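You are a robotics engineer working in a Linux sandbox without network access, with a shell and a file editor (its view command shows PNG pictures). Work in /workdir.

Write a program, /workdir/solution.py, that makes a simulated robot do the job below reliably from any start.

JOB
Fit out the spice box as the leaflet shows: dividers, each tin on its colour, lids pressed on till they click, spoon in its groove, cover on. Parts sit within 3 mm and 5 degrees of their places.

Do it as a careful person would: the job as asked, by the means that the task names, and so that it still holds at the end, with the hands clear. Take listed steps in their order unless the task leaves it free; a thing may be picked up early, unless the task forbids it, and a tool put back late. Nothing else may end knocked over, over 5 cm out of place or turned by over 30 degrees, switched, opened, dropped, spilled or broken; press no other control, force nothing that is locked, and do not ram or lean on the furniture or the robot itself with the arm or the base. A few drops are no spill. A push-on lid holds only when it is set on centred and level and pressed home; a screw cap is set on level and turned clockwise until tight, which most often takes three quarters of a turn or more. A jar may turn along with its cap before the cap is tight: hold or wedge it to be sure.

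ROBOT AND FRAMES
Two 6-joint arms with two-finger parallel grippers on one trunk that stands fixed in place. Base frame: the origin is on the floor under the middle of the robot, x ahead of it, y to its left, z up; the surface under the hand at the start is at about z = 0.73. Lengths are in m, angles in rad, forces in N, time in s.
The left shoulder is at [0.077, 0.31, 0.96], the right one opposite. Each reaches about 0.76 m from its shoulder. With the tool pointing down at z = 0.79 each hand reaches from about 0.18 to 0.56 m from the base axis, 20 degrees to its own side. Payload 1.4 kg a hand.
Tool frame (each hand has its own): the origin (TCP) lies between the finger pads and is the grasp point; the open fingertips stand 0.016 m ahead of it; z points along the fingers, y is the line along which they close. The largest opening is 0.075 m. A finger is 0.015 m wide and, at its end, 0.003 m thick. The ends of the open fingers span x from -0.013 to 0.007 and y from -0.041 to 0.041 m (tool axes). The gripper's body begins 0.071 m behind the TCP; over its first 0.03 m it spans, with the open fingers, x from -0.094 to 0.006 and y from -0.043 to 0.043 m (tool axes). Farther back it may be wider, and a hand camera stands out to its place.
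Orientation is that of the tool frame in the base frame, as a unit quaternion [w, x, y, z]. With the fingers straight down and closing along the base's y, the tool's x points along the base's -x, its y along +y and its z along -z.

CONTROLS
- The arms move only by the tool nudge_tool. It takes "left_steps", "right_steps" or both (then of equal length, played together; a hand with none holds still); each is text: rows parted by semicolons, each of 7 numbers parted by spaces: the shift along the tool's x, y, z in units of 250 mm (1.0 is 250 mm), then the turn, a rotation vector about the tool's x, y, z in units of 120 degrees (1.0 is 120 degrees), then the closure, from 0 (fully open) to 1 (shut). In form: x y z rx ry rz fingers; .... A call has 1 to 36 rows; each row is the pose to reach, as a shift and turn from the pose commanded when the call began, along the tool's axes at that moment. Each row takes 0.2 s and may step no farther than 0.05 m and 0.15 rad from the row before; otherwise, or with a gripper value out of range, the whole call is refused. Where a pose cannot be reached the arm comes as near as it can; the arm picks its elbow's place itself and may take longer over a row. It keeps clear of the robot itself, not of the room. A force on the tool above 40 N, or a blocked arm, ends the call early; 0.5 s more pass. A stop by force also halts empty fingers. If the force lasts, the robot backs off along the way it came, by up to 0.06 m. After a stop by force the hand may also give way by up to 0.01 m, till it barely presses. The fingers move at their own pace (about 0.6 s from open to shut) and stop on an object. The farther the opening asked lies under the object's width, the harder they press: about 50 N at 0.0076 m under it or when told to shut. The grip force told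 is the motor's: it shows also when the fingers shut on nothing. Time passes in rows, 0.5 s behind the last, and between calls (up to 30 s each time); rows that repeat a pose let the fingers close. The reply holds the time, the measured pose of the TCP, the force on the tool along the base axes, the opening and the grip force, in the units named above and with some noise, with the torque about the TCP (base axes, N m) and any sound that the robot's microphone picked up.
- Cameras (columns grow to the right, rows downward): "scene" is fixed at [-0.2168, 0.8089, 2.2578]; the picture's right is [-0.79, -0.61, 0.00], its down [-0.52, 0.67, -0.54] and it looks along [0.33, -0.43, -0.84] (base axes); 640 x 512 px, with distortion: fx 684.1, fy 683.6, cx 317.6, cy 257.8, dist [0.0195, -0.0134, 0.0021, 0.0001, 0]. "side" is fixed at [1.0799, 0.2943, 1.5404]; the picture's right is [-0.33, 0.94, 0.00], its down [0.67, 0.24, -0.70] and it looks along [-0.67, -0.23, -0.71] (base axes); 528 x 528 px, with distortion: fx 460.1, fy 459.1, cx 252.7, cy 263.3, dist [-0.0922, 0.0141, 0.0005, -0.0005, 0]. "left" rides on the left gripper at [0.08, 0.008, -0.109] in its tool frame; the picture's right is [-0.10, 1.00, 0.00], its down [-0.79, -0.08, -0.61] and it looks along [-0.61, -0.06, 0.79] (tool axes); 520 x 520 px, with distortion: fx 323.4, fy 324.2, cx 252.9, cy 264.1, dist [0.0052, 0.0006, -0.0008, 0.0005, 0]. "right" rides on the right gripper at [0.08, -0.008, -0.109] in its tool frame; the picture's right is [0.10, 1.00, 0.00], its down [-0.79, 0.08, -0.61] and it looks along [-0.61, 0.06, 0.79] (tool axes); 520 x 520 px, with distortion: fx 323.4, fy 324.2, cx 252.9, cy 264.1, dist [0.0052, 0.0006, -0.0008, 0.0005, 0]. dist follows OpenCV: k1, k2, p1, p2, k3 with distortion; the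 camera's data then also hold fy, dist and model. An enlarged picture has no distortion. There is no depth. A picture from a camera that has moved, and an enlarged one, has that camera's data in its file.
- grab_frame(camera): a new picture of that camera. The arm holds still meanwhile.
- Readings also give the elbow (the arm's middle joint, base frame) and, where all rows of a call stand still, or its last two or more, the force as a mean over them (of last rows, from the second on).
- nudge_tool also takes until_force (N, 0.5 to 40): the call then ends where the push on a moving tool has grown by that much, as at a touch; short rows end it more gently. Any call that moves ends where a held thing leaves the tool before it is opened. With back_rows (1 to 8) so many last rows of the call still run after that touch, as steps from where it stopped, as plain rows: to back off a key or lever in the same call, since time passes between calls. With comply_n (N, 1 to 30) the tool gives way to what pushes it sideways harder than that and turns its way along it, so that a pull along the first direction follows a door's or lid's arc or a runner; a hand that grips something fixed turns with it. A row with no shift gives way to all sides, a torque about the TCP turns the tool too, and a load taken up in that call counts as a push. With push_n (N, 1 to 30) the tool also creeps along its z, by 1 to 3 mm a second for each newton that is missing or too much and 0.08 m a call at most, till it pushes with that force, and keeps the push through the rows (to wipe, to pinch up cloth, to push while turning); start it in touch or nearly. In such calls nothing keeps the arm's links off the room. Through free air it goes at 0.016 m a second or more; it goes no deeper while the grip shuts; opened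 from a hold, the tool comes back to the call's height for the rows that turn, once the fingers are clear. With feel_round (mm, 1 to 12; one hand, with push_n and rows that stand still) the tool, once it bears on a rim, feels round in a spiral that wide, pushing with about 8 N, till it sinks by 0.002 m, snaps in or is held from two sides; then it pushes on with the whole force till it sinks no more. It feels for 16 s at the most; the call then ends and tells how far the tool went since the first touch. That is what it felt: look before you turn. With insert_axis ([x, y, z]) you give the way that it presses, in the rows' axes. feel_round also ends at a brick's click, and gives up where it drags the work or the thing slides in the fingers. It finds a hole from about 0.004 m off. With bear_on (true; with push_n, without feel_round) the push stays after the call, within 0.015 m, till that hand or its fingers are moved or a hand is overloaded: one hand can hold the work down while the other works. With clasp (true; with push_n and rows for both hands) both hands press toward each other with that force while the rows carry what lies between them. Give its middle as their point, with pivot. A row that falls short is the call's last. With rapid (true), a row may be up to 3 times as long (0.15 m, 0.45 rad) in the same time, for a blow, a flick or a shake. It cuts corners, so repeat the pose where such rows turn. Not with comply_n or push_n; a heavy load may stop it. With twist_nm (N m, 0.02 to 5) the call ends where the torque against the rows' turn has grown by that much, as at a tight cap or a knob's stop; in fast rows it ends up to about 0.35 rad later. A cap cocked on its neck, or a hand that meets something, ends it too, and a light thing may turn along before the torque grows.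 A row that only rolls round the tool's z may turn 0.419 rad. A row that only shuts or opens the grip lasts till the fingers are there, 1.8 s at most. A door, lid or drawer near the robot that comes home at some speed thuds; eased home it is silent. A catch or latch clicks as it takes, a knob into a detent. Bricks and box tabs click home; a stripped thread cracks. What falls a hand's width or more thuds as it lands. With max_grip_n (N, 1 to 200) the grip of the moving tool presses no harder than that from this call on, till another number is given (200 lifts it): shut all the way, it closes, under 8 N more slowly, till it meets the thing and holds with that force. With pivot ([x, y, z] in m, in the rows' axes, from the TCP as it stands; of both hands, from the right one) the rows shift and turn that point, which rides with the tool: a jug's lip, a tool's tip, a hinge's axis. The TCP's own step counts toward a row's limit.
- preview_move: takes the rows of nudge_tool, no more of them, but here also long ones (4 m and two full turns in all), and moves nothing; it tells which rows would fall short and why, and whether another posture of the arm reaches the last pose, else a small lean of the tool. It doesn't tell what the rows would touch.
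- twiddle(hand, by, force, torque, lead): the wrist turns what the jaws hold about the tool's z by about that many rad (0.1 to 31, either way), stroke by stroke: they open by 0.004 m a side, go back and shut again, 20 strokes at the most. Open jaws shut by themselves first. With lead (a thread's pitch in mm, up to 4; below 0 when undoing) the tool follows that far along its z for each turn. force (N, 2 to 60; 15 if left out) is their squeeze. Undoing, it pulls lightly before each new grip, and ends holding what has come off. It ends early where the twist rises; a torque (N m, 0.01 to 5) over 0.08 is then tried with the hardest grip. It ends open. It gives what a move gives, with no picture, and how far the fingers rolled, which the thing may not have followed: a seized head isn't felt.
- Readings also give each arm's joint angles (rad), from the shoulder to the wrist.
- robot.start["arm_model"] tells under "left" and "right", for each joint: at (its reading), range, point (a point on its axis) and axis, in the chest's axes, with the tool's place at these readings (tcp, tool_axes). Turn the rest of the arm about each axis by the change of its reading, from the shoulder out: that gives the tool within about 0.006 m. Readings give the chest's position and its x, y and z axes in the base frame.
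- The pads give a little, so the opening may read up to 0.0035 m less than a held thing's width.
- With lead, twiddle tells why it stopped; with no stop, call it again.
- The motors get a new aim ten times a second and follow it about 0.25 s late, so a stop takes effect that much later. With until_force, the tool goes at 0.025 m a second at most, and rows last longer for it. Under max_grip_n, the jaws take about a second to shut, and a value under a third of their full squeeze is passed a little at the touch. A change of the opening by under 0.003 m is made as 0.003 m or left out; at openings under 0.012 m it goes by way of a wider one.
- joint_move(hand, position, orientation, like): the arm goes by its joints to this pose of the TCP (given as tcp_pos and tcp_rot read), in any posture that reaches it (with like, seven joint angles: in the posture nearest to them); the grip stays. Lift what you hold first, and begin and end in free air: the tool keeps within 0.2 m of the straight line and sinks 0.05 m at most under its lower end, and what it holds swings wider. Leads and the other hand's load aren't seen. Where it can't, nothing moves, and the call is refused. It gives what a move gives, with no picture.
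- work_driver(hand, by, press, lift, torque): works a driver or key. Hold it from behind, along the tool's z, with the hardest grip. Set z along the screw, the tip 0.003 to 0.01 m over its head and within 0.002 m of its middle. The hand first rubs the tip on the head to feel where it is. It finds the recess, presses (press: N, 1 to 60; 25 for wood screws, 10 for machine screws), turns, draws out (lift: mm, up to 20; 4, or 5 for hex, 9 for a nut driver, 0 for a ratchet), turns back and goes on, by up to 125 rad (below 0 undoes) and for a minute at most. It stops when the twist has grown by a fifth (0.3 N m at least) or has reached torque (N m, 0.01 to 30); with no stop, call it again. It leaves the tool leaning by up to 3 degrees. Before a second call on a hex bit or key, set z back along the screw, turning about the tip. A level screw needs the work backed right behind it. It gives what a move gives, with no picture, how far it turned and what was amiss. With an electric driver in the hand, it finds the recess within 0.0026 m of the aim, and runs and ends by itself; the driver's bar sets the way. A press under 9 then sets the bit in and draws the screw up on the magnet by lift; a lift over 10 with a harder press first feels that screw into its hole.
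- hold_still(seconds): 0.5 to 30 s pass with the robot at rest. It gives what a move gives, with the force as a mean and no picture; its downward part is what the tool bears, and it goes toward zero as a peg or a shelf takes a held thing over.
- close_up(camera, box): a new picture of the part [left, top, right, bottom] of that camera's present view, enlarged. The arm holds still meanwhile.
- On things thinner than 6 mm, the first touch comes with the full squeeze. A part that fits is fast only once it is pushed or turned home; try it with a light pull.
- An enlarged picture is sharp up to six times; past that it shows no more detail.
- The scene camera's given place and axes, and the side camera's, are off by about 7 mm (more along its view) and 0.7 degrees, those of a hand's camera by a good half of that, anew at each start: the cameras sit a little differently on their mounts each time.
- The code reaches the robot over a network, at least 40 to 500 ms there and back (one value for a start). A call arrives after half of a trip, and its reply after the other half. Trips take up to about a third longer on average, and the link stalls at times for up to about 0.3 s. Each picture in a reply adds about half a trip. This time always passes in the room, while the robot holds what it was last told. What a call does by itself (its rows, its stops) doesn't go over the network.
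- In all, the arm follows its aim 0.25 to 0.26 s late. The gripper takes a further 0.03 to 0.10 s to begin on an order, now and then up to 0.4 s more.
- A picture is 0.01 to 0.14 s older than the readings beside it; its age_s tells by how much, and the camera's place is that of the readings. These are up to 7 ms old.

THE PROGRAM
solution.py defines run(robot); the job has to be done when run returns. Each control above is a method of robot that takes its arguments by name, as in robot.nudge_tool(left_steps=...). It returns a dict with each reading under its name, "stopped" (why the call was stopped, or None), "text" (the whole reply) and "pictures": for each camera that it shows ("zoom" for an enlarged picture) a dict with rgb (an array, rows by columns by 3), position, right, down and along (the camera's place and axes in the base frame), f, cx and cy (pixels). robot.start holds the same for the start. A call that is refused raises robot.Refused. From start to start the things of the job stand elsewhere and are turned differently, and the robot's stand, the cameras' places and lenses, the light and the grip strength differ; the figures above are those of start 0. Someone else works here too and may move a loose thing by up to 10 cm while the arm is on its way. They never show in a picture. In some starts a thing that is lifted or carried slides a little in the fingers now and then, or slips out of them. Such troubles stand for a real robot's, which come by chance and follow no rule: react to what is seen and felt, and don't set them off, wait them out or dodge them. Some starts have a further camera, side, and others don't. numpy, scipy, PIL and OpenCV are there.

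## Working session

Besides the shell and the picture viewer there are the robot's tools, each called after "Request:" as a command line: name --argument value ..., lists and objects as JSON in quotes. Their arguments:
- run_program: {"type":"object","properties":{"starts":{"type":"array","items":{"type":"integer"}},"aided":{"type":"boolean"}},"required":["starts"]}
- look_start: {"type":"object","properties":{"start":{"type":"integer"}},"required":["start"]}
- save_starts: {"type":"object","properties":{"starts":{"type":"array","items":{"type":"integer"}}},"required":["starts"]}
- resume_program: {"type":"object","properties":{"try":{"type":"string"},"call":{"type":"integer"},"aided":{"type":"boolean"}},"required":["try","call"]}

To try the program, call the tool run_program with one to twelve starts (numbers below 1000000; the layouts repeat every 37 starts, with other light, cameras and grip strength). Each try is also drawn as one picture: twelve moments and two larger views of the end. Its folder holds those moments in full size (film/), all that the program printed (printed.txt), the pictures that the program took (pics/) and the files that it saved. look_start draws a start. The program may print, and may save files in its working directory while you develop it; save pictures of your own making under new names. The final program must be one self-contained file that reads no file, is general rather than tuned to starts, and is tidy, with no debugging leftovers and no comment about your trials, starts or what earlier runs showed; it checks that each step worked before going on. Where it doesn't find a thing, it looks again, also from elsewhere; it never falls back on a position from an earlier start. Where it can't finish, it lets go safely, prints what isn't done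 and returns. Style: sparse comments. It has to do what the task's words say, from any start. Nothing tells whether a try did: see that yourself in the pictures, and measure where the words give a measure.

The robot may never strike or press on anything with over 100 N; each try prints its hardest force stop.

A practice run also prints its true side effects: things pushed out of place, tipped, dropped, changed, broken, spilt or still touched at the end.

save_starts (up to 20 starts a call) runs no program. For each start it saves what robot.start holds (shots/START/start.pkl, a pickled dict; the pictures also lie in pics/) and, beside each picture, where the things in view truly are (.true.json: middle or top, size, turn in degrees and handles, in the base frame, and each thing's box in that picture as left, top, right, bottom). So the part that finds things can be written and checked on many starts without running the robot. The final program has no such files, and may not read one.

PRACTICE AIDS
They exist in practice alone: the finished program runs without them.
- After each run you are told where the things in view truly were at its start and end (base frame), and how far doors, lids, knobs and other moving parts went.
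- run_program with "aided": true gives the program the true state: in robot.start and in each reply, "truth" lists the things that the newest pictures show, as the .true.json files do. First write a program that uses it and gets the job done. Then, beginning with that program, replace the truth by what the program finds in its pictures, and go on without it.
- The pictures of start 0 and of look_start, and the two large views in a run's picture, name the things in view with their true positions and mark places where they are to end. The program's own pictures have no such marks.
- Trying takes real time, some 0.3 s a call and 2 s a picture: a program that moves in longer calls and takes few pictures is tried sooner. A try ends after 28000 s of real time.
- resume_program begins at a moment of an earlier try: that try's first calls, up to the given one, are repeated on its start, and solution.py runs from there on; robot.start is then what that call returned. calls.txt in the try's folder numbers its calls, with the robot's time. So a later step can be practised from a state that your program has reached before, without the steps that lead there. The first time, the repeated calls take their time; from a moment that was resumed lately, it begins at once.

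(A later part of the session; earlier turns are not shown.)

```bash
cd /workdir && cat src/core.py src/fit.py
```

```text
import contextlib
import functools
import itertools

import cv2
import numpy as np
from scipy.optimize import linear_sum_assignment
from scipy.spatial import cKDTree
from scipy.spatial.transform import Rotation

UP = np.array([0.0, 0.0, 1.0])


def unit(v):
    v = np.asarray(v, float)
    return v / (np.linalg.norm(v, axis=-1, keepdims=True) + 1e-12)


def wrap(a, period=2 * np.pi):
    return (a + period / 2) % period - period / 2


def rot(w):
    return cv2.Rodrigues(np.asarray(w, float).reshape(3, 1))[0]


def rotvec(R):
    return Rotation.from_matrix(R).as_rotvec()


def frame(p=(0, 0, 0), R=None):
    T = np.eye(4)
    T[:3, 3] = p
    if R is not None:
        T[:3, :3] = R
    return T


def flat(x, y, z=0.0, yaw=0.0):
    return frame((x, y, z), rot(UP * yaw))


def inv(T):
    return frame(-T[:3, :3].T @ T[:3, 3], T[:3, :3].T)


def apply(T, P):
    return np.asarray(P, float) @ T[:3, :3].T + T[:3, 3]


def twist(d):
    return frame(d[:3], rot(d[3:]))


def untwist(T):
    return np.r_[T[:3, 3], rotvec(T[:3, :3])]


def yaw_of(T):
    return float(np.arctan2(T[1, 0], T[0, 0]))


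def tilt_of(T):
    return float(np.arccos(np.clip(abs(T[2, 2]), 0, 1)))


def upright(T, pitched=False):
    """T without its tilt, or with no other tilt than that of its x axis."""
    return flat(*T[:3, 3], yaw_of(T)) @ frame(R=rot([0, -np.arcsin(T[2, 0]) * pitched, 0]))


def orthonormal(R):
    U, _, Vt = np.linalg.svd(R)
    return U @ Vt


def from_quat(q):
    return Rotation.from_quat([q[1], q[2], q[3], q[0]]).as_matrix()


def to_quat(R):
    x, y, z, w = Rotation.from_matrix(R).as_quat()
    return [float(w), float(x), float(y), float(z)]


class View:
    """A picture with its lens and the camera's pose T in the base frame."""

    def __init__(self, pic):
        self.rgb = np.asarray(pic["rgb"])
        self.img = self.rgb.astype(np.float32)
        self.h, self.w = self.rgb.shape[:2]
        self.f = np.array([pic["f"], pic.get("fy", pic["f"])], float)
        self.c = np.array([pic["cx"], pic["cy"]], float)
        self.dist = np.array(pic.get("dist", np.zeros(5)), float)
        axes = np.column_stack([pic["right"], pic["down"], pic["along"]])
        self.told = frame(pic["position"], orthonormal(axes))
        self.T = self.told
        self.blocked = np.zeros((self.h, self.w), np.uint8)
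        self.tones = None

    def pixels(self, Pc):
        """Pixels of points given in the camera's frame."""
        xy = Pc[..., :2] / np.maximum(Pc[..., 2:], 1e-4)
        if self.dist.any():
            k1, k2, p1, p2, k3 = self.dist
            x, y = xy[..., 0], xy[..., 1]
            r2 = np.minimum(x * x + y * y, 2.0)
            s = 1 + r2 * (k1 + r2 * (k2 + r2 * k3))
            xy = np.stack([x * s + 2 * p1 * x * y + p2 * (r2 + 2 * x * x),
                           y * s + p1 * (r2 + 2 * y * y) + 2 * p2 * x * y], -1)
        return xy * self.f + self.c

    def project(self, P):
        return self.pixels(apply(inv(self.T), P))

    def bearings(self, uv):
        uv = np.asarray(uv, float)
        xy = (uv - self.c) / self.f
        for _ in range(6 if self.dist.any() else 0):
            xy = xy + (uv - self.pixels(np.concatenate([xy, np.ones_like(xy[..., :1])], -1))) / self.f
        return np.concatenate([xy, np.ones_like(xy[..., :1])], -1)

    def on_plane(self, uv, z):
        d = self.bearings(uv) @ self.T[:3, :3].T
        return self.T[:3, 3] + d * (z - self.T[2, 3]) / np.minimum(d[..., 2:], -1e-3)

    def clear(self, uv):
        """Which pixels lie in the picture and not behind the gripper."""
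        u, v = np.clip(uv[..., 0], 0, self.w - 1).astype(int), np.clip(uv[..., 1], 0, self.h - 1).astype(int)
        return (u > 1) & (u < self.w - 3) & (v > 1) & (v < self.h - 3) & (self.blocked[v, u] == 0)

    def block(self, P, margin):
        """Mark the hull of these points as hidden."""
        hull = cv2.convexHull(np.clip(self.project(P), -1e4, 1e4).astype(np.int32))
        cv2.fillConvexPoly(self.blocked, hull, 1)
        cv2.polylines(self.blocked, [hull], True, 1, int(self.f[0] * margin))

    def sample(self, uv, img=None):
        img = self.img if img is None else img
        uv = np.asarray(uv, np.float32)
        n = uv.size // 2
        grid = np.zeros((max(1, -(-n // 1024)) * 1024, 2), np.float32)
        grid[:n] = uv.reshape(-1, 2)
        out = cv2.remap(img, grid.reshape(-1, 1024, 2), None, cv2.INTER_LINEAR, borderMode=cv2.BORDER_REPLICATE)
        return out.reshape((-1,) + img.shape[2:])[:n].reshape(uv.shape[:-1] + img.shape[2:])
from core import *  #dev

ANY, SKIP = np.zeros(3), np.full(3, np.nan)
LIGHTER = unit([1, 1, 1])
WARMER = unit([0.55, 0.2, -0.75])


class Shape:
    """A thing's edges and solids in its own frame.

    An edge has a face on its left and one on its right, and an expected change of log colour:
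    `rim` from the thing to what lies behind it, `crease` from the left face to the right one.
    """

    def __init__(self):
        self.rows = np.zeros((0, 7, 3))
        self.walls, self.blocks, self.drums = [], [], []
        self.trust = 1.0

    def add(self, *columns):
        self.rows = np.concatenate([self.rows, np.stack(np.broadcast_arrays(*columns, self.trust), 1)])

    def line(self, a, b, left=UP, right=UP, rim=SKIP, crease=SKIP, step=0.004):
        a, b = np.asarray(a, float), np.asarray(b, float)
        n = max(2, round(np.linalg.norm(b - a) / step))
        self.add(a + np.outer((np.arange(n) + 0.5) / n, b - a), unit(b - a), left, right, rim, crease)

    def outline(self, corners, z, rim=SKIP, crease=SKIP, face="top", step=0.004):
        """A level polygon, anticlockwise: a solid's top or foot, a hole's mouth, or paint."""
        for a, b in zip(corners, np.roll(corners, -1, 0)):
            a, b = np.r_[a, z], np.r_[b, z]
            self.line(a, b, *self.faces(face, unit(np.cross(b - a, UP))), rim, crease, step)

    def corners(self, corners, z0, z1, rim):
        """The upright edges of a prism, where they stand against what lies behind it."""
        sides = unit(np.cross(np.insert(np.roll(corners, -1, 0) - corners, 2, 0, 1), UP))
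        for at, before, after in zip(corners, np.roll(sides, 1, 0), sides):
            self.line(np.r_[at, z0], np.r_[at, z1], before, after, rim, step=0.002)

    def ring(self, r, z, rim=SKIP, crease=SKIP, face="top", at=(0, 0), n=48):
        a = np.linspace(0, 2 * np.pi, n, endpoint=False)
        out = np.column_stack([np.cos(a), np.sin(a), 0 * a])
        self.add(np.r_[at, z] + r * out, np.cross(UP, out), *self.faces(face, out), rim, crease)

    @staticmethod
    def faces(face, out):
        slope = 0.8 * out + 0.6 * UP
        return {"top": (UP, out), "foot": (out, -UP), "mouth": (-out, UP), "paint": (UP, UP), "band": (out, out),
                "above slope": (UP, slope), "below slope": (slope, out)}[face]

    def block(self, low, high):
        self.blocks.append((low, high))

    def edges(self, eye):
        """Points, tangents, expected contrasts and weights of the edges that face the eye."""
        P, D, left, right, rim, crease, trust = self.rows.transpose(1, 0, 2)
        look = unit(eye - P)
        a, b = np.sum(left * look, 1, keepdims=True), np.sum(right * look, 1, keepdims=True)
        want = np.where((a > 0) & (b > 0), crease, np.where(a > 0, rim, -rim))
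        ok = (np.maximum(a, b)[:, 0] > 0.12) & ~np.isnan(want[:, 0])
        parts = [(P[ok], D[ok], want[ok], trust[ok, 0])]
        for r, z0, z1, rim in self.walls:
            far = np.hypot(*eye[:2])
            for side in (1, -1) if far > 1.5 * r else ():
                a = np.arctan2(eye[1], eye[0]) + side * np.arccos(r / far)
                P = np.array([[r * np.cos(a), r * np.sin(a), z] for z in np.arange(z0, z1, 0.0015)])
                parts.append((P, np.tile(side * UP, (len(P), 1)), np.tile(rim, (len(P), 1)), np.ones(len(P))))
        return [np.concatenate(c) for c in zip(*parts)]

    def hides(self, eye, P, grow=0.0):
        """Which of the points P lie behind one of the solids."""
        d = P - eye
        d = np.where(np.abs(d) < 1e-9, 1e-9, d)
        end = 1 - 0.0003 / np.linalg.norm(d, axis=1)
        hidden = np.zeros(len(P), bool)
        for low, high in self.blocks:
            t0, t1 = (np.subtract(low, grow) - eye) / d, (np.add(high, grow) - eye) / d
            hidden |= np.maximum(np.minimum(t0, t1).max(1), 0) < np.minimum(np.maximum(t0, t1).min(1), end)
        for r, z0, z1 in self.drums:
            a, b = np.sum(d[:, :2] ** 2, 1), d[:, :2] @ eye[:2]
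            root = np.sqrt(np.maximum(b * b - a * (eye[:2] @ eye[:2] - (r + grow) ** 2), 0))
            t0, t1 = (z0 - grow - eye[2]) / d[:, 2], (z1 + grow - eye[2]) / d[:, 2]
            enter = np.maximum((-b - root) / a, np.minimum(t0, t1))
            hidden |= np.maximum(enter, 0) < np.minimum(np.minimum((-b + root) / a, np.maximum(t0, t1)), end)
        return hidden

    def distance(self, P):
        """How far each of the points P lies outside the solids."""
        gaps = [np.maximum(low - P, P - high) for low, high in self.blocks]
        gaps += [np.column_stack([np.hypot(P[:, 0], P[:, 1]) - r, np.maximum(z0 - P[:, 2], P[:, 2] - z1)])
                 for r, z0, z1 in self.drums]
        return np.min([np.linalg.norm(np.maximum(g, 0), axis=1) + np.minimum(g.max(1), 0) for g in gaps], 0)


class Group:
    """Shapes that keep their poses to each other."""

    def __init__(self, parts):
        self.parts = parts

    def edges(self, eye):
        found = []
        for shape, T in self.parts:
            P, D, want, trust = shape.edges(apply(inv(T), eye))
            found.append((apply(T, P), D @ T[:3, :3].T, want, trust))
        return [np.concatenate(c) for c in zip(*found)]

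    def hides(self, eye, P, grow=0.0):
        return np.any([shape.hides(apply(inv(T), eye), apply(inv(T), P), grow) for shape, T in self.parts], 0)


class Trace:
    """A shape's visible edges in one view, with the picture's contrast across each of them."""

    def __init__(self, view, shape, T, others, reach):
        self.view = view
        eye = apply(inv(T), view.T[:3, 3])
        P, D, want, trust = shape.edges(eye)
        W = apply(T, P)
        ok = (apply(inv(view.T), W)[:, 2] > 0.02) & view.clear(view.project(W)) & ~shape.hides(eye, P, -0.0001)
        for other, pose in others:
            ok[ok] = ~other.hides(apply(inv(pose), view.T[:3, 3]), apply(inv(pose), W[ok]), 0.001)
        along = view.project(apply(T, P + 1e-4 * D)) - view.project(W)
        scale = view.f[0] / np.linalg.norm(P - eye, axis=1)
        ok &= np.linalg.norm(along, axis=1) > 2e-5 * scale
        self.P, self.trust, self.scale, want, along = P[ok], trust[ok], scale[ok], want[ok], unit(along[ok])
        self.uv, self.normal = view.project(W[ok]), np.column_stack([-along[:, 1], along[:, 0]])
        if not ok.any():
            return
        self.span = int(np.clip(reach * np.median(self.scale), 3, 70))
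        self.steps = np.arange(-self.span, self.span + 1.0)
        at = self.uv[:, None] + self.normal[:, None] * np.arange(-self.span - 2, self.span + 3)[:, None]
        strip = sum(view.sample(at + k * along[:, None]) for k in (-1.5, -0.5, 0.5, 1.5)) / 4
        self.slope = strip[:, 2:] - strip[:, :-2]
        logs = np.log(strip + 12)
        change = logs[:, 3:-1] - logs[:, 1:-3]
        score = np.where(want.any(1)[:, None], np.einsum("nsc,nc->ns", change, want), np.linalg.norm(change, axis=2))
        self.score = np.maximum(score, 0) * view.clear(at[:, 2:-2])

    def jacobian(self, T):
        """How each edge moves across itself, in pixels, with a twist of the thing."""
        C = inv(self.view.T) @ T
        X, n = apply(C, self.P), self.normal * self.view.f
        g = np.column_stack([n, -np.sum(n * X[:, :2], 1) / X[:, 2]]) / X[:, 2:] @ C[:3, :3]
        return np.hstack([g, np.cross(self.P, g)])

    def match(self, faint):
        s, i = self.score, np.arange(len(self.P))
        peak = (s >= np.roll(s, 1, 1)) & (s >= np.roll(s, -1, 1)) & (s > faint)
        best = np.argmax(peak * s ** 0.5 * np.exp(-1.5 * (self.steps / self.span) ** 2), 1)
        self.found = peak[i, best] & (np.abs(self.steps[best]) < self.span)
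        line = np.einsum("nsc,nc->ns", self.slope, unit(self.slope[i, best + 1]))
        a, b, c = line[i, best], line[i, best + 1], line[i, best + 2]
        fine = np.clip(0.5 * (c - a) / np.maximum(2 * b - a - c, 1e-3), -0.8, 0.8)
        self.seen = self.uv + self.normal * (self.steps[best] + fine)[:, None]
        self.weight = self.found * self.trust * np.minimum(s[i, best] / (3 * faint), 1)

    def miss(self, T):
        return np.sum((self.seen - self.view.project(apply(T, self.P))) * self.normal, 1)


class Fit:
    """The pose T that lays a shape's edges on those in the views, near a guess.

    The guess's spread `sigma` and the range to `search` are twists of the frame `about`, given in the shape's.
    """

    def __init__(self, views, shape, guess, sigma, others=(), search=None, reach=(0.003, 0.0015, 0.001), faint=0.05,
                 about=np.eye(4)):
        R = about[:3, :3]
        self.basis = np.block([[R, np.cross(about[:3, 3], R.T).T], [0 * R, R]])
        self.T, self.support, self.count, self.info = guess, 0.0, 0, np.zeros((6, 6))
        self.look = lambda r: [t for t in (Trace(v, shape, self.T, others, r) for v in views) if len(t.P)]
        if search is not None:
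            self.search(np.asarray(search, float))
        prior = np.linalg.inv(self.basis * np.square(sigma) @ self.basis.T)
        for r in reach:
            self.traces = self.look(r)
            if not self.traces:
                self.support = self.count = 0
                return
            for t in self.traces:
                t.match(faint)
            weight = np.concatenate([t.weight for t in self.traces])
            span = np.concatenate([np.full(len(t.P), t.span) for t in self.traces])
            J = np.vstack([t.jacobian(self.T) for t in self.traces])
            for soft in (0.4, 0.3, 0.2, 0.15, 0.15):
                miss = np.concatenate([t.miss(self.T) for t in self.traces])
                w = weight / (1 + (miss / (soft * span)) ** 2) ** 2
                self.info = (J.T * w) @ J
                pull = (J.T * w) @ miss - prior @ untwist(inv(guess) @ self.T)
                self.T = self.T @ twist(np.linalg.solve(self.info + prior, pull))
        self.good = (weight > 0) & (np.abs(miss) < np.maximum(0.3 * span, 0.9))
        self.support, self.count = self.good.mean(), int(self.good.sum())
        self.spread = np.sqrt(np.diag(np.linalg.inv(self.info + prior)))

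    def search(self, half):
        """Move to the best pose on a grid of this half width in each of the six freedoms."""
        traces = self.look(0.001)
        if not traces:
            return
        lever = np.r_[1, 1, 1, np.full(3, max(np.linalg.norm(t.P, axis=1).max() for t in traces))]
        used = np.count_nonzero(half)
        cell = max((np.prod(2 * (half * lever)[half > 0]) / 6000) ** (1 / used), 0.0005)
        axes = [np.linspace(-h, h, 1 + 2 * int(np.ceil(h * k / cell))) for h, k in zip(half, lever)]
        grid = np.stack(np.meshgrid(*axes), -1).reshape(-1, 6).astype(np.float32)
        total = np.zeros(len(grid))
        for t in self.look(np.linalg.norm(half * lever) + 0.001):
            score = (t.score / (t.score + 0.2)).astype(np.float32)
            wide = int(cell * np.median(t.scale) / 2)
            score = cv2.dilate(score, np.ones((1, 2 * wide + 1), np.uint8))
            score = np.pad(score, ((0, 0), (1, 1)))
            J = (t.jacobian(self.T) @ self.basis).astype(np.float32)
            for i in range(len(J)):
                total += score[i, np.clip(grid @ J[i] + t.span + 1.5, 0, 2 * t.span + 2).astype(int)]
        best = np.argmax(total * (1 - 0.03 * np.sum((grid / np.maximum(half, 1e-9)) ** 2, 1)))
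        self.T = self.T @ twist(self.basis @ grid[best])
```

```bash
cd /workdir && cat src/shapes.py src/things.py src/tones.py
```

```text
from fit import *  #dev
from tones import *  #dev

TABLE = 0.73
FLOOR = 0.01
NECK = 0.035
SPOTS = {"red": (0.06, 0.03), "yellow": (0.0, 0.03), "green": (-0.06, 0.03),
         "blue": (0.06, -0.03), "black": (0.0, -0.03), "purple": (-0.06, -0.03)}
FINGER = np.array([[6.3, 23.5, -52.4], [5.5, 7.7, -12.4], [5.4, 2.9, 15.2], [4.4, 0.5, 15.7],
                   [-6.1, 0.5, 15.7], [-18.9, 0.45, 1.25], [-54, 2.7, -38.6]]) / 1000


def finger_shape(opening):
    s = Shape()
    for side in (1, -1):
        V = ((FINGER + [0, opening / 2, 0]) * [1, side, 1])[::side]
        for a, b in zip(V, V[1:]):
            s.line(a, b, [1, 0, 0], [1, 0, 0], crease=LIGHTER, step=0.0012 if max(a[2], b[2]) > 0.01 else 0.003)
    return s


def gripper_parts(opening):
    """Convex sets of points, in the tool's frame, that hold the fingers and the gripper's body."""
    parts = [np.array([[x, y, z] for x in (-0.09, 0.006) for y in (-0.05, 0.05) for z in (-0.069, -0.11)])]
    for side in (1, -1):
        V = np.vstack([FINGER, [[0.007, 0.002, -0.07], [0.007, 0.025, -0.07], [-0.07, 0.025, -0.07],
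                                [-0.07, 0.002, -0.07], [0.0055, 0, -0.0124], [-0.031, 0, -0.0124]]])
        V = (V + [0, opening / 2, 0]) * [1, side, 1]
        parts += [V[V[:, 2] > -0.013], V[V[:, 2] < -0.012]]
    return parts


@functools.cache
def hand_points(opening):
    """Points on the hand in the tool's frame, and how much room each one wants."""
    z = np.r_[15.7, 13:-12:-3, -16:-71:-9] / 1000
    back = np.interp(-z, -FINGER[4:, 2], FINGER[4:, 0])
    thick = np.interp(-z, -FINGER[2::-1, 2], FINGER[2::-1, 1])
    finger = np.array([[0.0055 + (b - 0.0055) * s, opening / 2 + t * k, h]
                       for h, b, t in zip(z, back, thick) for s in np.linspace(0, 1, 5) for k in (0, 1)])
    body = np.vstack([lattice((-0.094, -0.045, -0.2), (0.006, 0.045, -0.071), 0.022),
                      lattice((0.03, -0.03, -0.15), (0.1, 0.03, -0.1), 0.022)])
    finger = np.vstack([finger, lattice((-0.08, opening / 2, -0.08), (0, opening / 2 + 0.022, -0.065), 0.022)])
    P = np.vstack([finger, finger * [1, -1, 1], body])
    return P, np.clip(-0.1 * P[:, 2], 0, 0.01)


def lattice(low, high, step):
    axes = [np.linspace(a, b, int((b - a) / step + 1.5)) for a, b in zip(low, high)]
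    return np.stack(np.meshgrid(*axes), -1).reshape(-1, len(axes))


def oblong(x0, x1, y0, y1):
    return np.array([[x0, y0], [x1, y0], [x1, y1], [x0, y1]])


def contrast(inside, outside):
    """The direction of the change in log colour from one material to another."""
    a, b, light = np.subtract(MATERIALS[outside][:3], MATERIALS[inside][:3])
    return unit([light + a, light, light + b])


def box_shape():
    """The box, from the middle of its six spots on its floor."""
    s = Shape()
    s.trust = 3
    for colour, at in SPOTS.items():
        s.ring(0.0227, 0, crease=contrast(colour, "table"), face="paint", at=at, n=28)
    s.trust = 1
    s.outline(oblong(-0.0878, 0.0878, -0.0578, 0.0578), 0, crease=-LIGHTER, face="paint")
    s.trust = 0.3
    s.outline(oblong(-0.0877, 0.0877, -0.0578, 0.0578), 0.028, rim=LIGHTER, crease=LIGHTER, face="mouth")
    s.outline(oblong(-0.0621, 0.0621, -0.0943, -0.064), 0.028, rim=ANY, crease=LIGHTER, face="mouth")
    lip, shoulder = oblong(-0.0932, 0.0932, -0.0998, 0.0632), oblong(-0.0994, 0.0994, -0.106, 0.0694)
    s.outline(lip, 0.027, crease=-LIGHTER)
    s.trust = 0.6
    s.outline(lip, 0.0278, rim=LIGHTER, face="above slope")
    s.outline(shoulder, 0.02, rim=LIGHTER, crease=-LIGHTER, face="below slope")
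    s.outline(shoulder, -FLOOR, rim=LIGHTER, face="foot")
    s.corners(shoulder, -FLOOR, 0.019, LIGHTER)
    for x0, x1, y0, y1, z in [(-93, -88, -99.5, 63, 27.5), (88, 93, -99.5, 63, 27.5),
                              (-93, 93, 58, 63, 27.5), (-93, 93, -64, -58, 27.5),
                              (-93, 93, -99.5, -94.5, 27.5), (-99, -93, -106, 69, 20),
                              (93, 99, -106, 69, 20), (-99, 99, 63, 69, 20),
                              (-99, 99, -106, -94.5, 20), (-99, 99, -106, 69, 0)]:
        s.block(np.array([x0, y0, -10]) / 1000, np.array([x1, y1, z]) / 1000)
    return s


def tin_shape(colour):
    s = Shape()
    label = LIGHTER if colour == "black" else contrast(colour, "table")
    s.ring(0.02367, 0.0075, crease=label, face="band", n=36)
    s.ring(0.02367, 0.0315, crease=-label, face="band", n=36)
    s.walls.append((0.02367, 0.008, 0.03, label))
    s.ring(0.0212, 0.042, crease=LIGHTER, rim=-LIGHTER, face="mouth")
    s.ring(0.02236, 0.042, rim=ANY, crease=ANY)
    s.drums += [(0.022, 0, 0.0417), (0.0234, 0, 0.0345)]
    return s


def lid_shape():
    s = Shape()
    s.ring(0.02456, 0.0085, rim=WARMER, crease=-LIGHTER, n=80)
    s.ring(0.00715, 0.0233, rim=LIGHTER, n=24)
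    s.ring(0.006, 0.0085, rim=LIGHTER, face="foot", n=16)
    s.walls.append((0.00715, 0.018, 0.023, LIGHTER))
    s.drums += [(0.0056, 0.008, 0.017), (0.007, 0.017, 0.023), (0.0245, 0, 0.0082)]
    return s


def divider_shape(half, notches=()):
    """A divider, from the middle of its lower edge; without notches on top it has one below."""
    s, foot = Shape(), oblong(-half, half, -0.0024, 0.0024)
    ends = [-half, *(x + dx for x in notches for dx in (-0.003, 0.003)), half]
    for x0, x1 in zip(ends[::2], ends[1::2]):
        s.outline(oblong(x0 + 0.0002, x1 - 0.0002, -0.0024, 0.0024), 0.0258, rim=ANY, crease=-LIGHTER, step=0.0015)
    s.outline(foot, 0.0002, rim=ANY, face="foot", step=0.003)
    s.corners(foot, 0.001, 0.025, ANY)
    low = 0.014 if notches else 0.001
    for x, side in itertools.product(ends[1:-1] or (-0.003, 0.003), (1, -1)):
        s.line((x, side * 0.0024, low), (x, side * 0.0024, low + 0.011), (0, side, 0), (0, side, 0), crease=ANY, step=0.0015)
    s.block((-half + 0.0005, -0.0021, 0.0005), (half - 0.0005, 0.0021, 0.0255))
    return s


def rack_shape():
    s = Shape()
    s.outline(oblong(-0.054, 0.054, -0.0475, 0.0475), 0.006, rim=contrast("brown", "table"))
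    for x0, x1 in ((-0.0475, -0.0365), (0.0365, 0.0475)):
        for y0, y1 in ((-0.0475, -0.0375), (-0.0305, -0.0035), (0.0035, 0.0305), (0.0375, 0.0475)):
            s.outline(oblong(x0, x1, y0, y1), 0.016, crease=-LIGHTER, rim=ANY)
            s.block((x0 + 0.001, y0 + 0.001, 0), (x1 - 0.001, y1 - 0.001, 0.015))
    s.block((-0.053, -0.0465, 0), (0.053, 0.0465, 0.005))
    return s


def spoon_shape():
    """The spoon, from the middle of its length, with its bowl toward +x."""
    s = Shape()
    handle = [[0.023, 0.00237, 0.0034], [-0.0538, 0.00424, 0.0025], [-0.0538, -0.00424, 0.0025], [0.023, -0.00237, 0.0034]]
    for a, b in zip(handle, handle[1:]):
        s.line(a, b, crease=WARMER, step=0.002)
    a = np.linspace(-2.8, 2.8, 36)
    s.add(np.column_stack([0.0383 + 0.0152 * np.cos(a), 0.01055 * np.sin(a), 0.0062 + 0 * a]),
          unit(np.column_stack([-0.0152 * np.sin(a), 0.01055 * np.cos(a), 0 * a])), UP, UP, SKIP, WARMER)
    s.block((-0.054, -0.004, 0), (0.023, 0.004, 0.002))
    s.block((0.025, -0.009, 0), (0.052, 0.009, 0.003))
    return s


def cover_shape():
    s = Shape()
    foot, gold = oblong(-0.0995, 0.0995, -0.08775, 0.08775), contrast("brass", "brown")
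    s.outline(foot, 0, rim=LIGHTER, face="foot")
    s.corners(foot, 0, 0.049, LIGHTER)
    s.outline(oblong(-0.0991, 0.0991, -0.08735, 0.08735), 0.05, rim=LIGHTER)
    s.outline(oblong(-0.088, 0.088, -0.07625, 0.07625), 0.05, crease=gold, face="paint")
    s.outline(oblong(-0.0858, 0.0858, -0.07405, 0.07405), 0.05, crease=-gold, face="paint")
    s.ring(0.0141, 0.0517, crease=gold, face="paint", n=24)
    s.ring(0.0098, 0.0746, rim=ANY, n=24)
    s.drums += [(0.007, 0.05, 0.066), (0.0108, 0.066, 0.0725)]
    s.block((-0.099, -0.087, 0), (0.099, 0.087, 0.0495))
    return s


def leaflet_shape():
    """The leaning leaflet and its stand as steps, from the middle of its lower edge."""
    s = Shape()
    for z in np.arange(0, 0.26, 0.02):
        s.block((0.577 * z, -0.215, 0), (0.25, 0.215, z + 0.02))
    return s
from find import *  #dev

RESTING = [0.02, 0.02, 0.002, 0.004, 0.004, 0.3]


def turns(count, period=2 * np.pi):
    return np.arange(count) * period / count


# For each kind of thing that is not round: the turns at which to seek its pattern, and the poses that look alike in it.
SWEEPS = {"box": (turns(60), [np.eye(4)]),
          "rack": (turns(24, np.pi), [flat(0, y, 0, yaw) for y in (0, 0.034, -0.034) for yaw in turns(2)]),
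          "spoon": (turns(90), [flat(0, 0, 0, yaw) for yaw in turns(2)]),
          "cover": (turns(24, np.pi), [flat(0, 0, 0, yaw) for yaw in turns(2, np.pi)])}
INSET = {"box": 0.02, "rack": 0.02, "cover": 0.02, "spoon": 0.0025}


class Thing:
    """Something on the table, with its pose T while that is known, and its seat in the box if it has one."""

    def __init__(self, kind, shape, pattern=None, radius=0.024, symmetry=24, seat=None, name=None):
        self.kind, self.name, self.shape, self.pattern = kind, name or kind, shape, pattern
        self.radius, self.symmetry, self.seat = radius, turns(symmetry), seat
        self.T = self.last = self.tin = None
        self.done, self.fast, self.tries, self.riders = False, False, 0, {}

    def put(self, T):
        self.T = T
        for rider, seat in self.riders.items():
            rider.put(None if T is None else T @ seat)

    def stand(self, T):
        """T without the tilt that the thing would not keep in a grip."""
        return upright(T, self.kind == "spoon")

    def carry(self, rider, T):
        self.riders[rider] = inv(self.T) @ T
        rider.put(T)

    def load(self, *without):
        """This thing and all that it carries."""
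        return [self] + [t for rider in self.riders if rider not in without for t in rider.load()]

    def outline(self, *without):
        def parts(thing, T):
            return [(thing.shape, T)] + [p for r, seat in thing.riders.items() if r not in without for p in parts(r, T @ seat)]
        return Group(parts(self, np.eye(4)))


class World:
    """The things, where they stand, and the room that they leave."""

    def __init__(self):
        self.box = Thing("box", box_shape(), FRAME_PATTERN, 0.1, 1)
        self.rack = Thing("rack", rack_shape(), RACK_PATTERN, 0.055, 1)
        self.leaflet = Thing("leaflet", leaflet_shape(), LEAFLET_PATTERN, 0.2, 1)
        self.dividers = [Thing("divider", divider_shape(0.09, (-0.03, 0.03)), None, 0.09, 2, flat(0, 0), "long divider")]
        self.dividers += [Thing("divider", divider_shape(0.06), None, 0.06, 2, flat(x, 0, 0, np.pi / 2), "short divider")
                          for x in (0.03, -0.03)]
        self.tins = [Thing("tin", tin_shape(colour), tin_pattern(colour), seat=flat(*at), name=f"{colour} tin")
                     for colour, at in SPOTS.items()]
        for tin, colour in zip(self.tins, SPOTS):
            tin.colour = colour
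        self.lids = [Thing("lid", lid_shape(), LID_PATTERN) for _ in SPOTS]
        self.spoon = Thing("spoon", spoon_shape(), SPOON_PATTERN, 0.054, 1, flat(0, -0.079, 0.02))
        self.cover = Thing("cover", cover_shape(), COVER_PATTERN, 0.13, 2, flat(0, -0.01825, 0.02))
        self.rack.riders = {d: flat(0, y, 0.006) for d, y in zip(self.dividers, (0.034, 0, -0.034))}
        self.parts = [*self.dividers, *self.tins, *self.lids, self.spoon, self.cover]
        self.things = [self.box, self.leaflet, self.rack, *self.parts]
        self.wall, self.mishaps = AREA[2], []

    def todo(self):
        return [t for t in self.parts if not t.done]

    def take(self, thing):
        for t in self.things:
            t.riders.pop(thing, None)
        thing.put(None)

    def lose(self, thing):
        if thing.T is not None:
            thing.last = thing.T[:3, 3]
        self.take(thing)

    def stow(self, thing, T):
        """Note that a thing stands at T in the box; a lid that is fast has taken its tin along."""
        if thing.fast:
            self.box.carry(thing.tin, T @ flat(0, 0, -NECK))
        (thing.tin or self.box).carry(thing, T)

    def offset(self, thing):
        return inv(self.box.T @ thing.seat) @ thing.T

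    def placed(self, thing):
        """Whether a thing stands near enough to its seat; slots and the rim centre what is down in them."""
        X = self.offset(thing)
        turned = len(thing.symmetry) < 3 and abs(wrap(yaw_of(X), 2 * np.pi / len(thing.symmetry))) > 0.065
        near = 0.004 if thing.kind in ("divider", "cover") else min(0.0021 + 0.0001 * thing.tries, 0.0028)
        return not turned and np.hypot(*X[:2, 3]) < near

    def misgiving(self, T):
        """What speaks against a pose of the tool that is like one at which something went wrong."""
        cost = 0.0
        for bad in self.mishaps:
            X = inv(bad) @ T
            tips = (np.sum(X[:3, 3] ** 2) + 0.02 ** 2 * (1 - X[1, 1] ** 2)) / 0.013 ** 2
            cost += 0.5 * np.exp(-tips) * (1 + np.exp(-(3 - np.trace(X[:3, :3])) / 0.2 ** 2))
        return cost

    def others(self, *these):
        return [t for t in self.things if t.T is not None and t not in these]

    def scene(self, *without):
        return [(t.shape, t.T) for t in self.others(self.leaflet, *without)]

    def around(self, thing, T):
        """Shapes and poses of what may hide a thing at T."""
        return [(t.shape, t.T) for t in self.others(self.leaflet, thing.tin, *thing.load())
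                if np.linalg.norm(t.T[:2, 3] - T[:2, 3]) < t.radius + thing.radius + 0.1]

    def distance(self, P, things):
        gap = np.full(len(P), 1.0)
        for t in things:
            near = np.linalg.norm(P[:, :2] - t.T[:2, 3], axis=1) < 1.5 * t.radius + 0.09
            if near.any():
                gap[near] = np.minimum(gap[near], t.shape.distance(apply(inv(t.T), P[near])))
        return gap

    def clearance(self, P, room, *ignored):
        """The least gap between points, less the room that each wants, and anything around."""
        fixed = np.minimum(P[:, 1] - self.wall - 0.01, P[:, 2] - TABLE + 0.006)
        return float(np.min(np.minimum(fixed, self.distance(P, self.others(*ignored))) - room))

    def headroom(self, T):
        """The gap between a hand at T, with what it may hold, and the leaflet or the wall."""
        P = apply(T, np.vstack([hand_points(0.075)[0][::3], lattice((-0.025,) * 3, (0.025, 0.025, 0.04), 0.03)]))
        leaflet = [] if self.leaflet.T is None else [self.leaflet]
        return float(min(self.distance(P, leaflet).min(), P[:, 1].min() - self.wall))

    def best_views(self, thing, T, views, count):
        def worth(view):
            P = apply(T, thing.shape.rows[::4, 0])
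            seen = view.clear(view.project(P)) & (apply(inv(view.T), P)[:, 2] > 0.03)
            return seen.mean() ** 2 * unit(view.T[:3, 3] - T[:3, 3])[2] / np.linalg.norm(view.T[:3, 3] - T[:3, 3])
        return [v for v in sorted(views, key=worth, reverse=True)[:count] if worth(v) > 0.05]

    def fit(self, thing, T, view, within=0.012, turn=0.08):
        """Fit a thing that stands on the table to one view."""
        sigma = np.array(RESTING)
        if len(thing.symmetry) > 2:
            sigma[5], turn = 0.001, 0
        if thing is self.spoon and within > 0.015:
            sigma[2:5] = 0.005, 0.1, 0.15
        return Fit([view], thing.outline(), T, sigma, self.around(thing, T), [within, within, 0, 0, 0, turn])

    def locate(self, thing, plan):
        """Find a thing in the plan's views; returns how sure that is, or 0 where it is not found."""
        solid = self.others(thing, self.spoon, *self.dividers)

        def taken(xy):
            P = np.column_stack([xy, np.full(len(xy), TABLE + 0.005)])
            return (self.distance(P, solid) < INSET.get(thing.kind, 0.012)) | (xy[:, 1] < self.wall)

        yaws, doubts = SWEEPS.get(thing.kind, ([0.0], [np.eye(4)]))
        sure, places = 0.0, plan.seek(thing.pattern, yaws, 3, taken=taken)
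        for score, x, y, yaw in places:
            for doubt in doubts if score > max(0.42, 0.8 * places[0][0]) else ():
                T = flat(x, y, TABLE + FLOOR * (thing is self.box), yaw) @ doubt
                fits = [self.fit(thing, T, view, 0.018, 0.12) for view in self.best_views(thing, T, plan.views, 2)]
                fits = [f for f in fits if f.count > 12]
                if fits and score * np.mean([f.support for f in fits]) > sure:
                    sure, best = score * np.mean([f.support for f in fits]), max(fits, key=lambda f: f.support * f.count ** 0.5)
        thing.sure = sure  #dev
        if sure < 0.2:
            return 0.0
        again = self.fit(thing, thing.stand(best.T), best.traces[0].view, 0.018, 0.04)
        thing.put(thing.stand(max(best, again, key=lambda f: f.support).T))
        return sure

    def find_room(self, views):
        """Find the leaflet, and the wall where the table ends on the right."""
        plan = Plan(views, (*AREA[:1], 0.95, -0.7, 0.6), 0.008, 0.25)
        _, x, y, yaw = plan.seek(LEAFLET_PATTERN, np.linspace(-0.6, 0.6, 31))[0]
        self.leaflet.put(flat(x, y, TABLE, yaw))
        rows = (plan.xy[:, 0, 0] > 0.3) & (plan.xy[:, 0, 0] < 0.7)
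        wood = np.percentile(plan.layer("table", 0.0)[rows], 70, axis=0) > 0.5
        self.wall = plan.xy[0, np.argmax(wood), 1]
from core import *  #dev

# Log colour of each material: red less green, blue less green, green less the table's; then their spreads.
MATERIALS = {
    "table": (0.16, -0.29, 0.0, 0.06, 0.09, 0.6),
    "red": (0.9, -0.1, -0.9, 0.28, 0.15, 0.6),
    "yellow": (0.19, -1.15, -0.1, 0.12, 0.35, 0.7),
    "green": (-0.55, -0.53, -0.3, 0.3, 0.2, 0.6),
    "blue": (-0.33, 0.45, -0.55, 0.25, 0.25, 0.6),
    "purple": (0.35, 0.52, -0.75, 0.18, 0.28, 0.6),
    "black": (0.02, -0.01, -1.0, 0.09, 0.12, 0.5),
    "felt": (0.9, 0.2, -1.1, 0.3, 0.15, 0.6),
    "brown": (0.36, -0.17, -0.75, 0.15, 0.1, 0.45),
    "steel": (-0.02, 0.0, 0.05, 0.08, 0.1, 0.5),
    "paper": (0.01, -0.03, 0.1, 0.07, 0.1, 0.5),
    "knob": (0.0, 0.0, -0.85, 0.1, 0.12, 0.3),
    "brass": (0.18, -0.75, 0.0, 0.15, 0.25, 0.7),
    "cinnamon": (0.45, -0.26, -0.68, 0.08, 0.08, 0.35),
    "ginger": (0.18, -0.38, -0.08, 0.05, 0.06, 0.35),
    "seeds": (-0.05, -0.5, -0.18, 0.09, 0.09, 0.45),
    "pepper": (0.05, -0.02, -1.12, 0.06, 0.07, 0.35),
    "cloves": (0.21, -0.07, -1.05, 0.06, 0.07, 0.35),
}
FILLINGS = {"red": "cinnamon", "yellow": "ginger", "green": "seeds", "blue": "seeds", "black": "pepper",
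            "purple": "cloves"}


def tones(view):
    """Log colours with the camera's cast and exposure taken out, judged by the table's wood."""
    logs = np.log(cv2.GaussianBlur(view.img, (0, 0), 0.8) + 10)
    out = np.dstack([logs[..., 0] - logs[..., 1], logs[..., 2] - logs[..., 1], logs[..., 1]])
    some = out[::4, ::4][(view.blocked[::4, ::4] == 0) & (view.img[::4, ::4].max(2) < 250)]
    some, wood = some[some[:, 2] > np.log(70)], np.array([0.16, -0.29, np.log(140)])
    found = wood
    for radius in (0.2, 0.12, 0.1):
        near = some[np.linalg.norm(some[:, :2] - found[:2], axis=1) < radius]
        found = np.median(near, 0) if len(near) > 150 else found
    return (out - found + [*wood[:2], 0]).astype(np.float32)


def likeness(view, material, pixels):
    """How like a material these pixels are; the table is bare where it shows no edges."""
    if view.tones is None:
        colours = tones(view)
        light = cv2.GaussianBlur(colours[..., 2], (0, 0), 1.2)
        edges = cv2.dilate(np.abs(light - cv2.GaussianBlur(light, (0, 0), 3)), np.ones((5, 5), np.uint8))
        view.tones = np.dstack([colours, edges]).reshape(-1, 4).astype(np.float16)
    seen = view.tones[pixels].astype(np.float32)
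    m = np.array(MATERIALS["table" if material == "bare" else material], np.float32)
    like = 1 / (1 + (np.sum(((seen[:, :3] - m[:3]) / m[3:]) ** 2, 1) / 2) ** 3)
    return like / (1 + (seen[:, 3] / 0.05) ** 4) if material == "bare" else like
```

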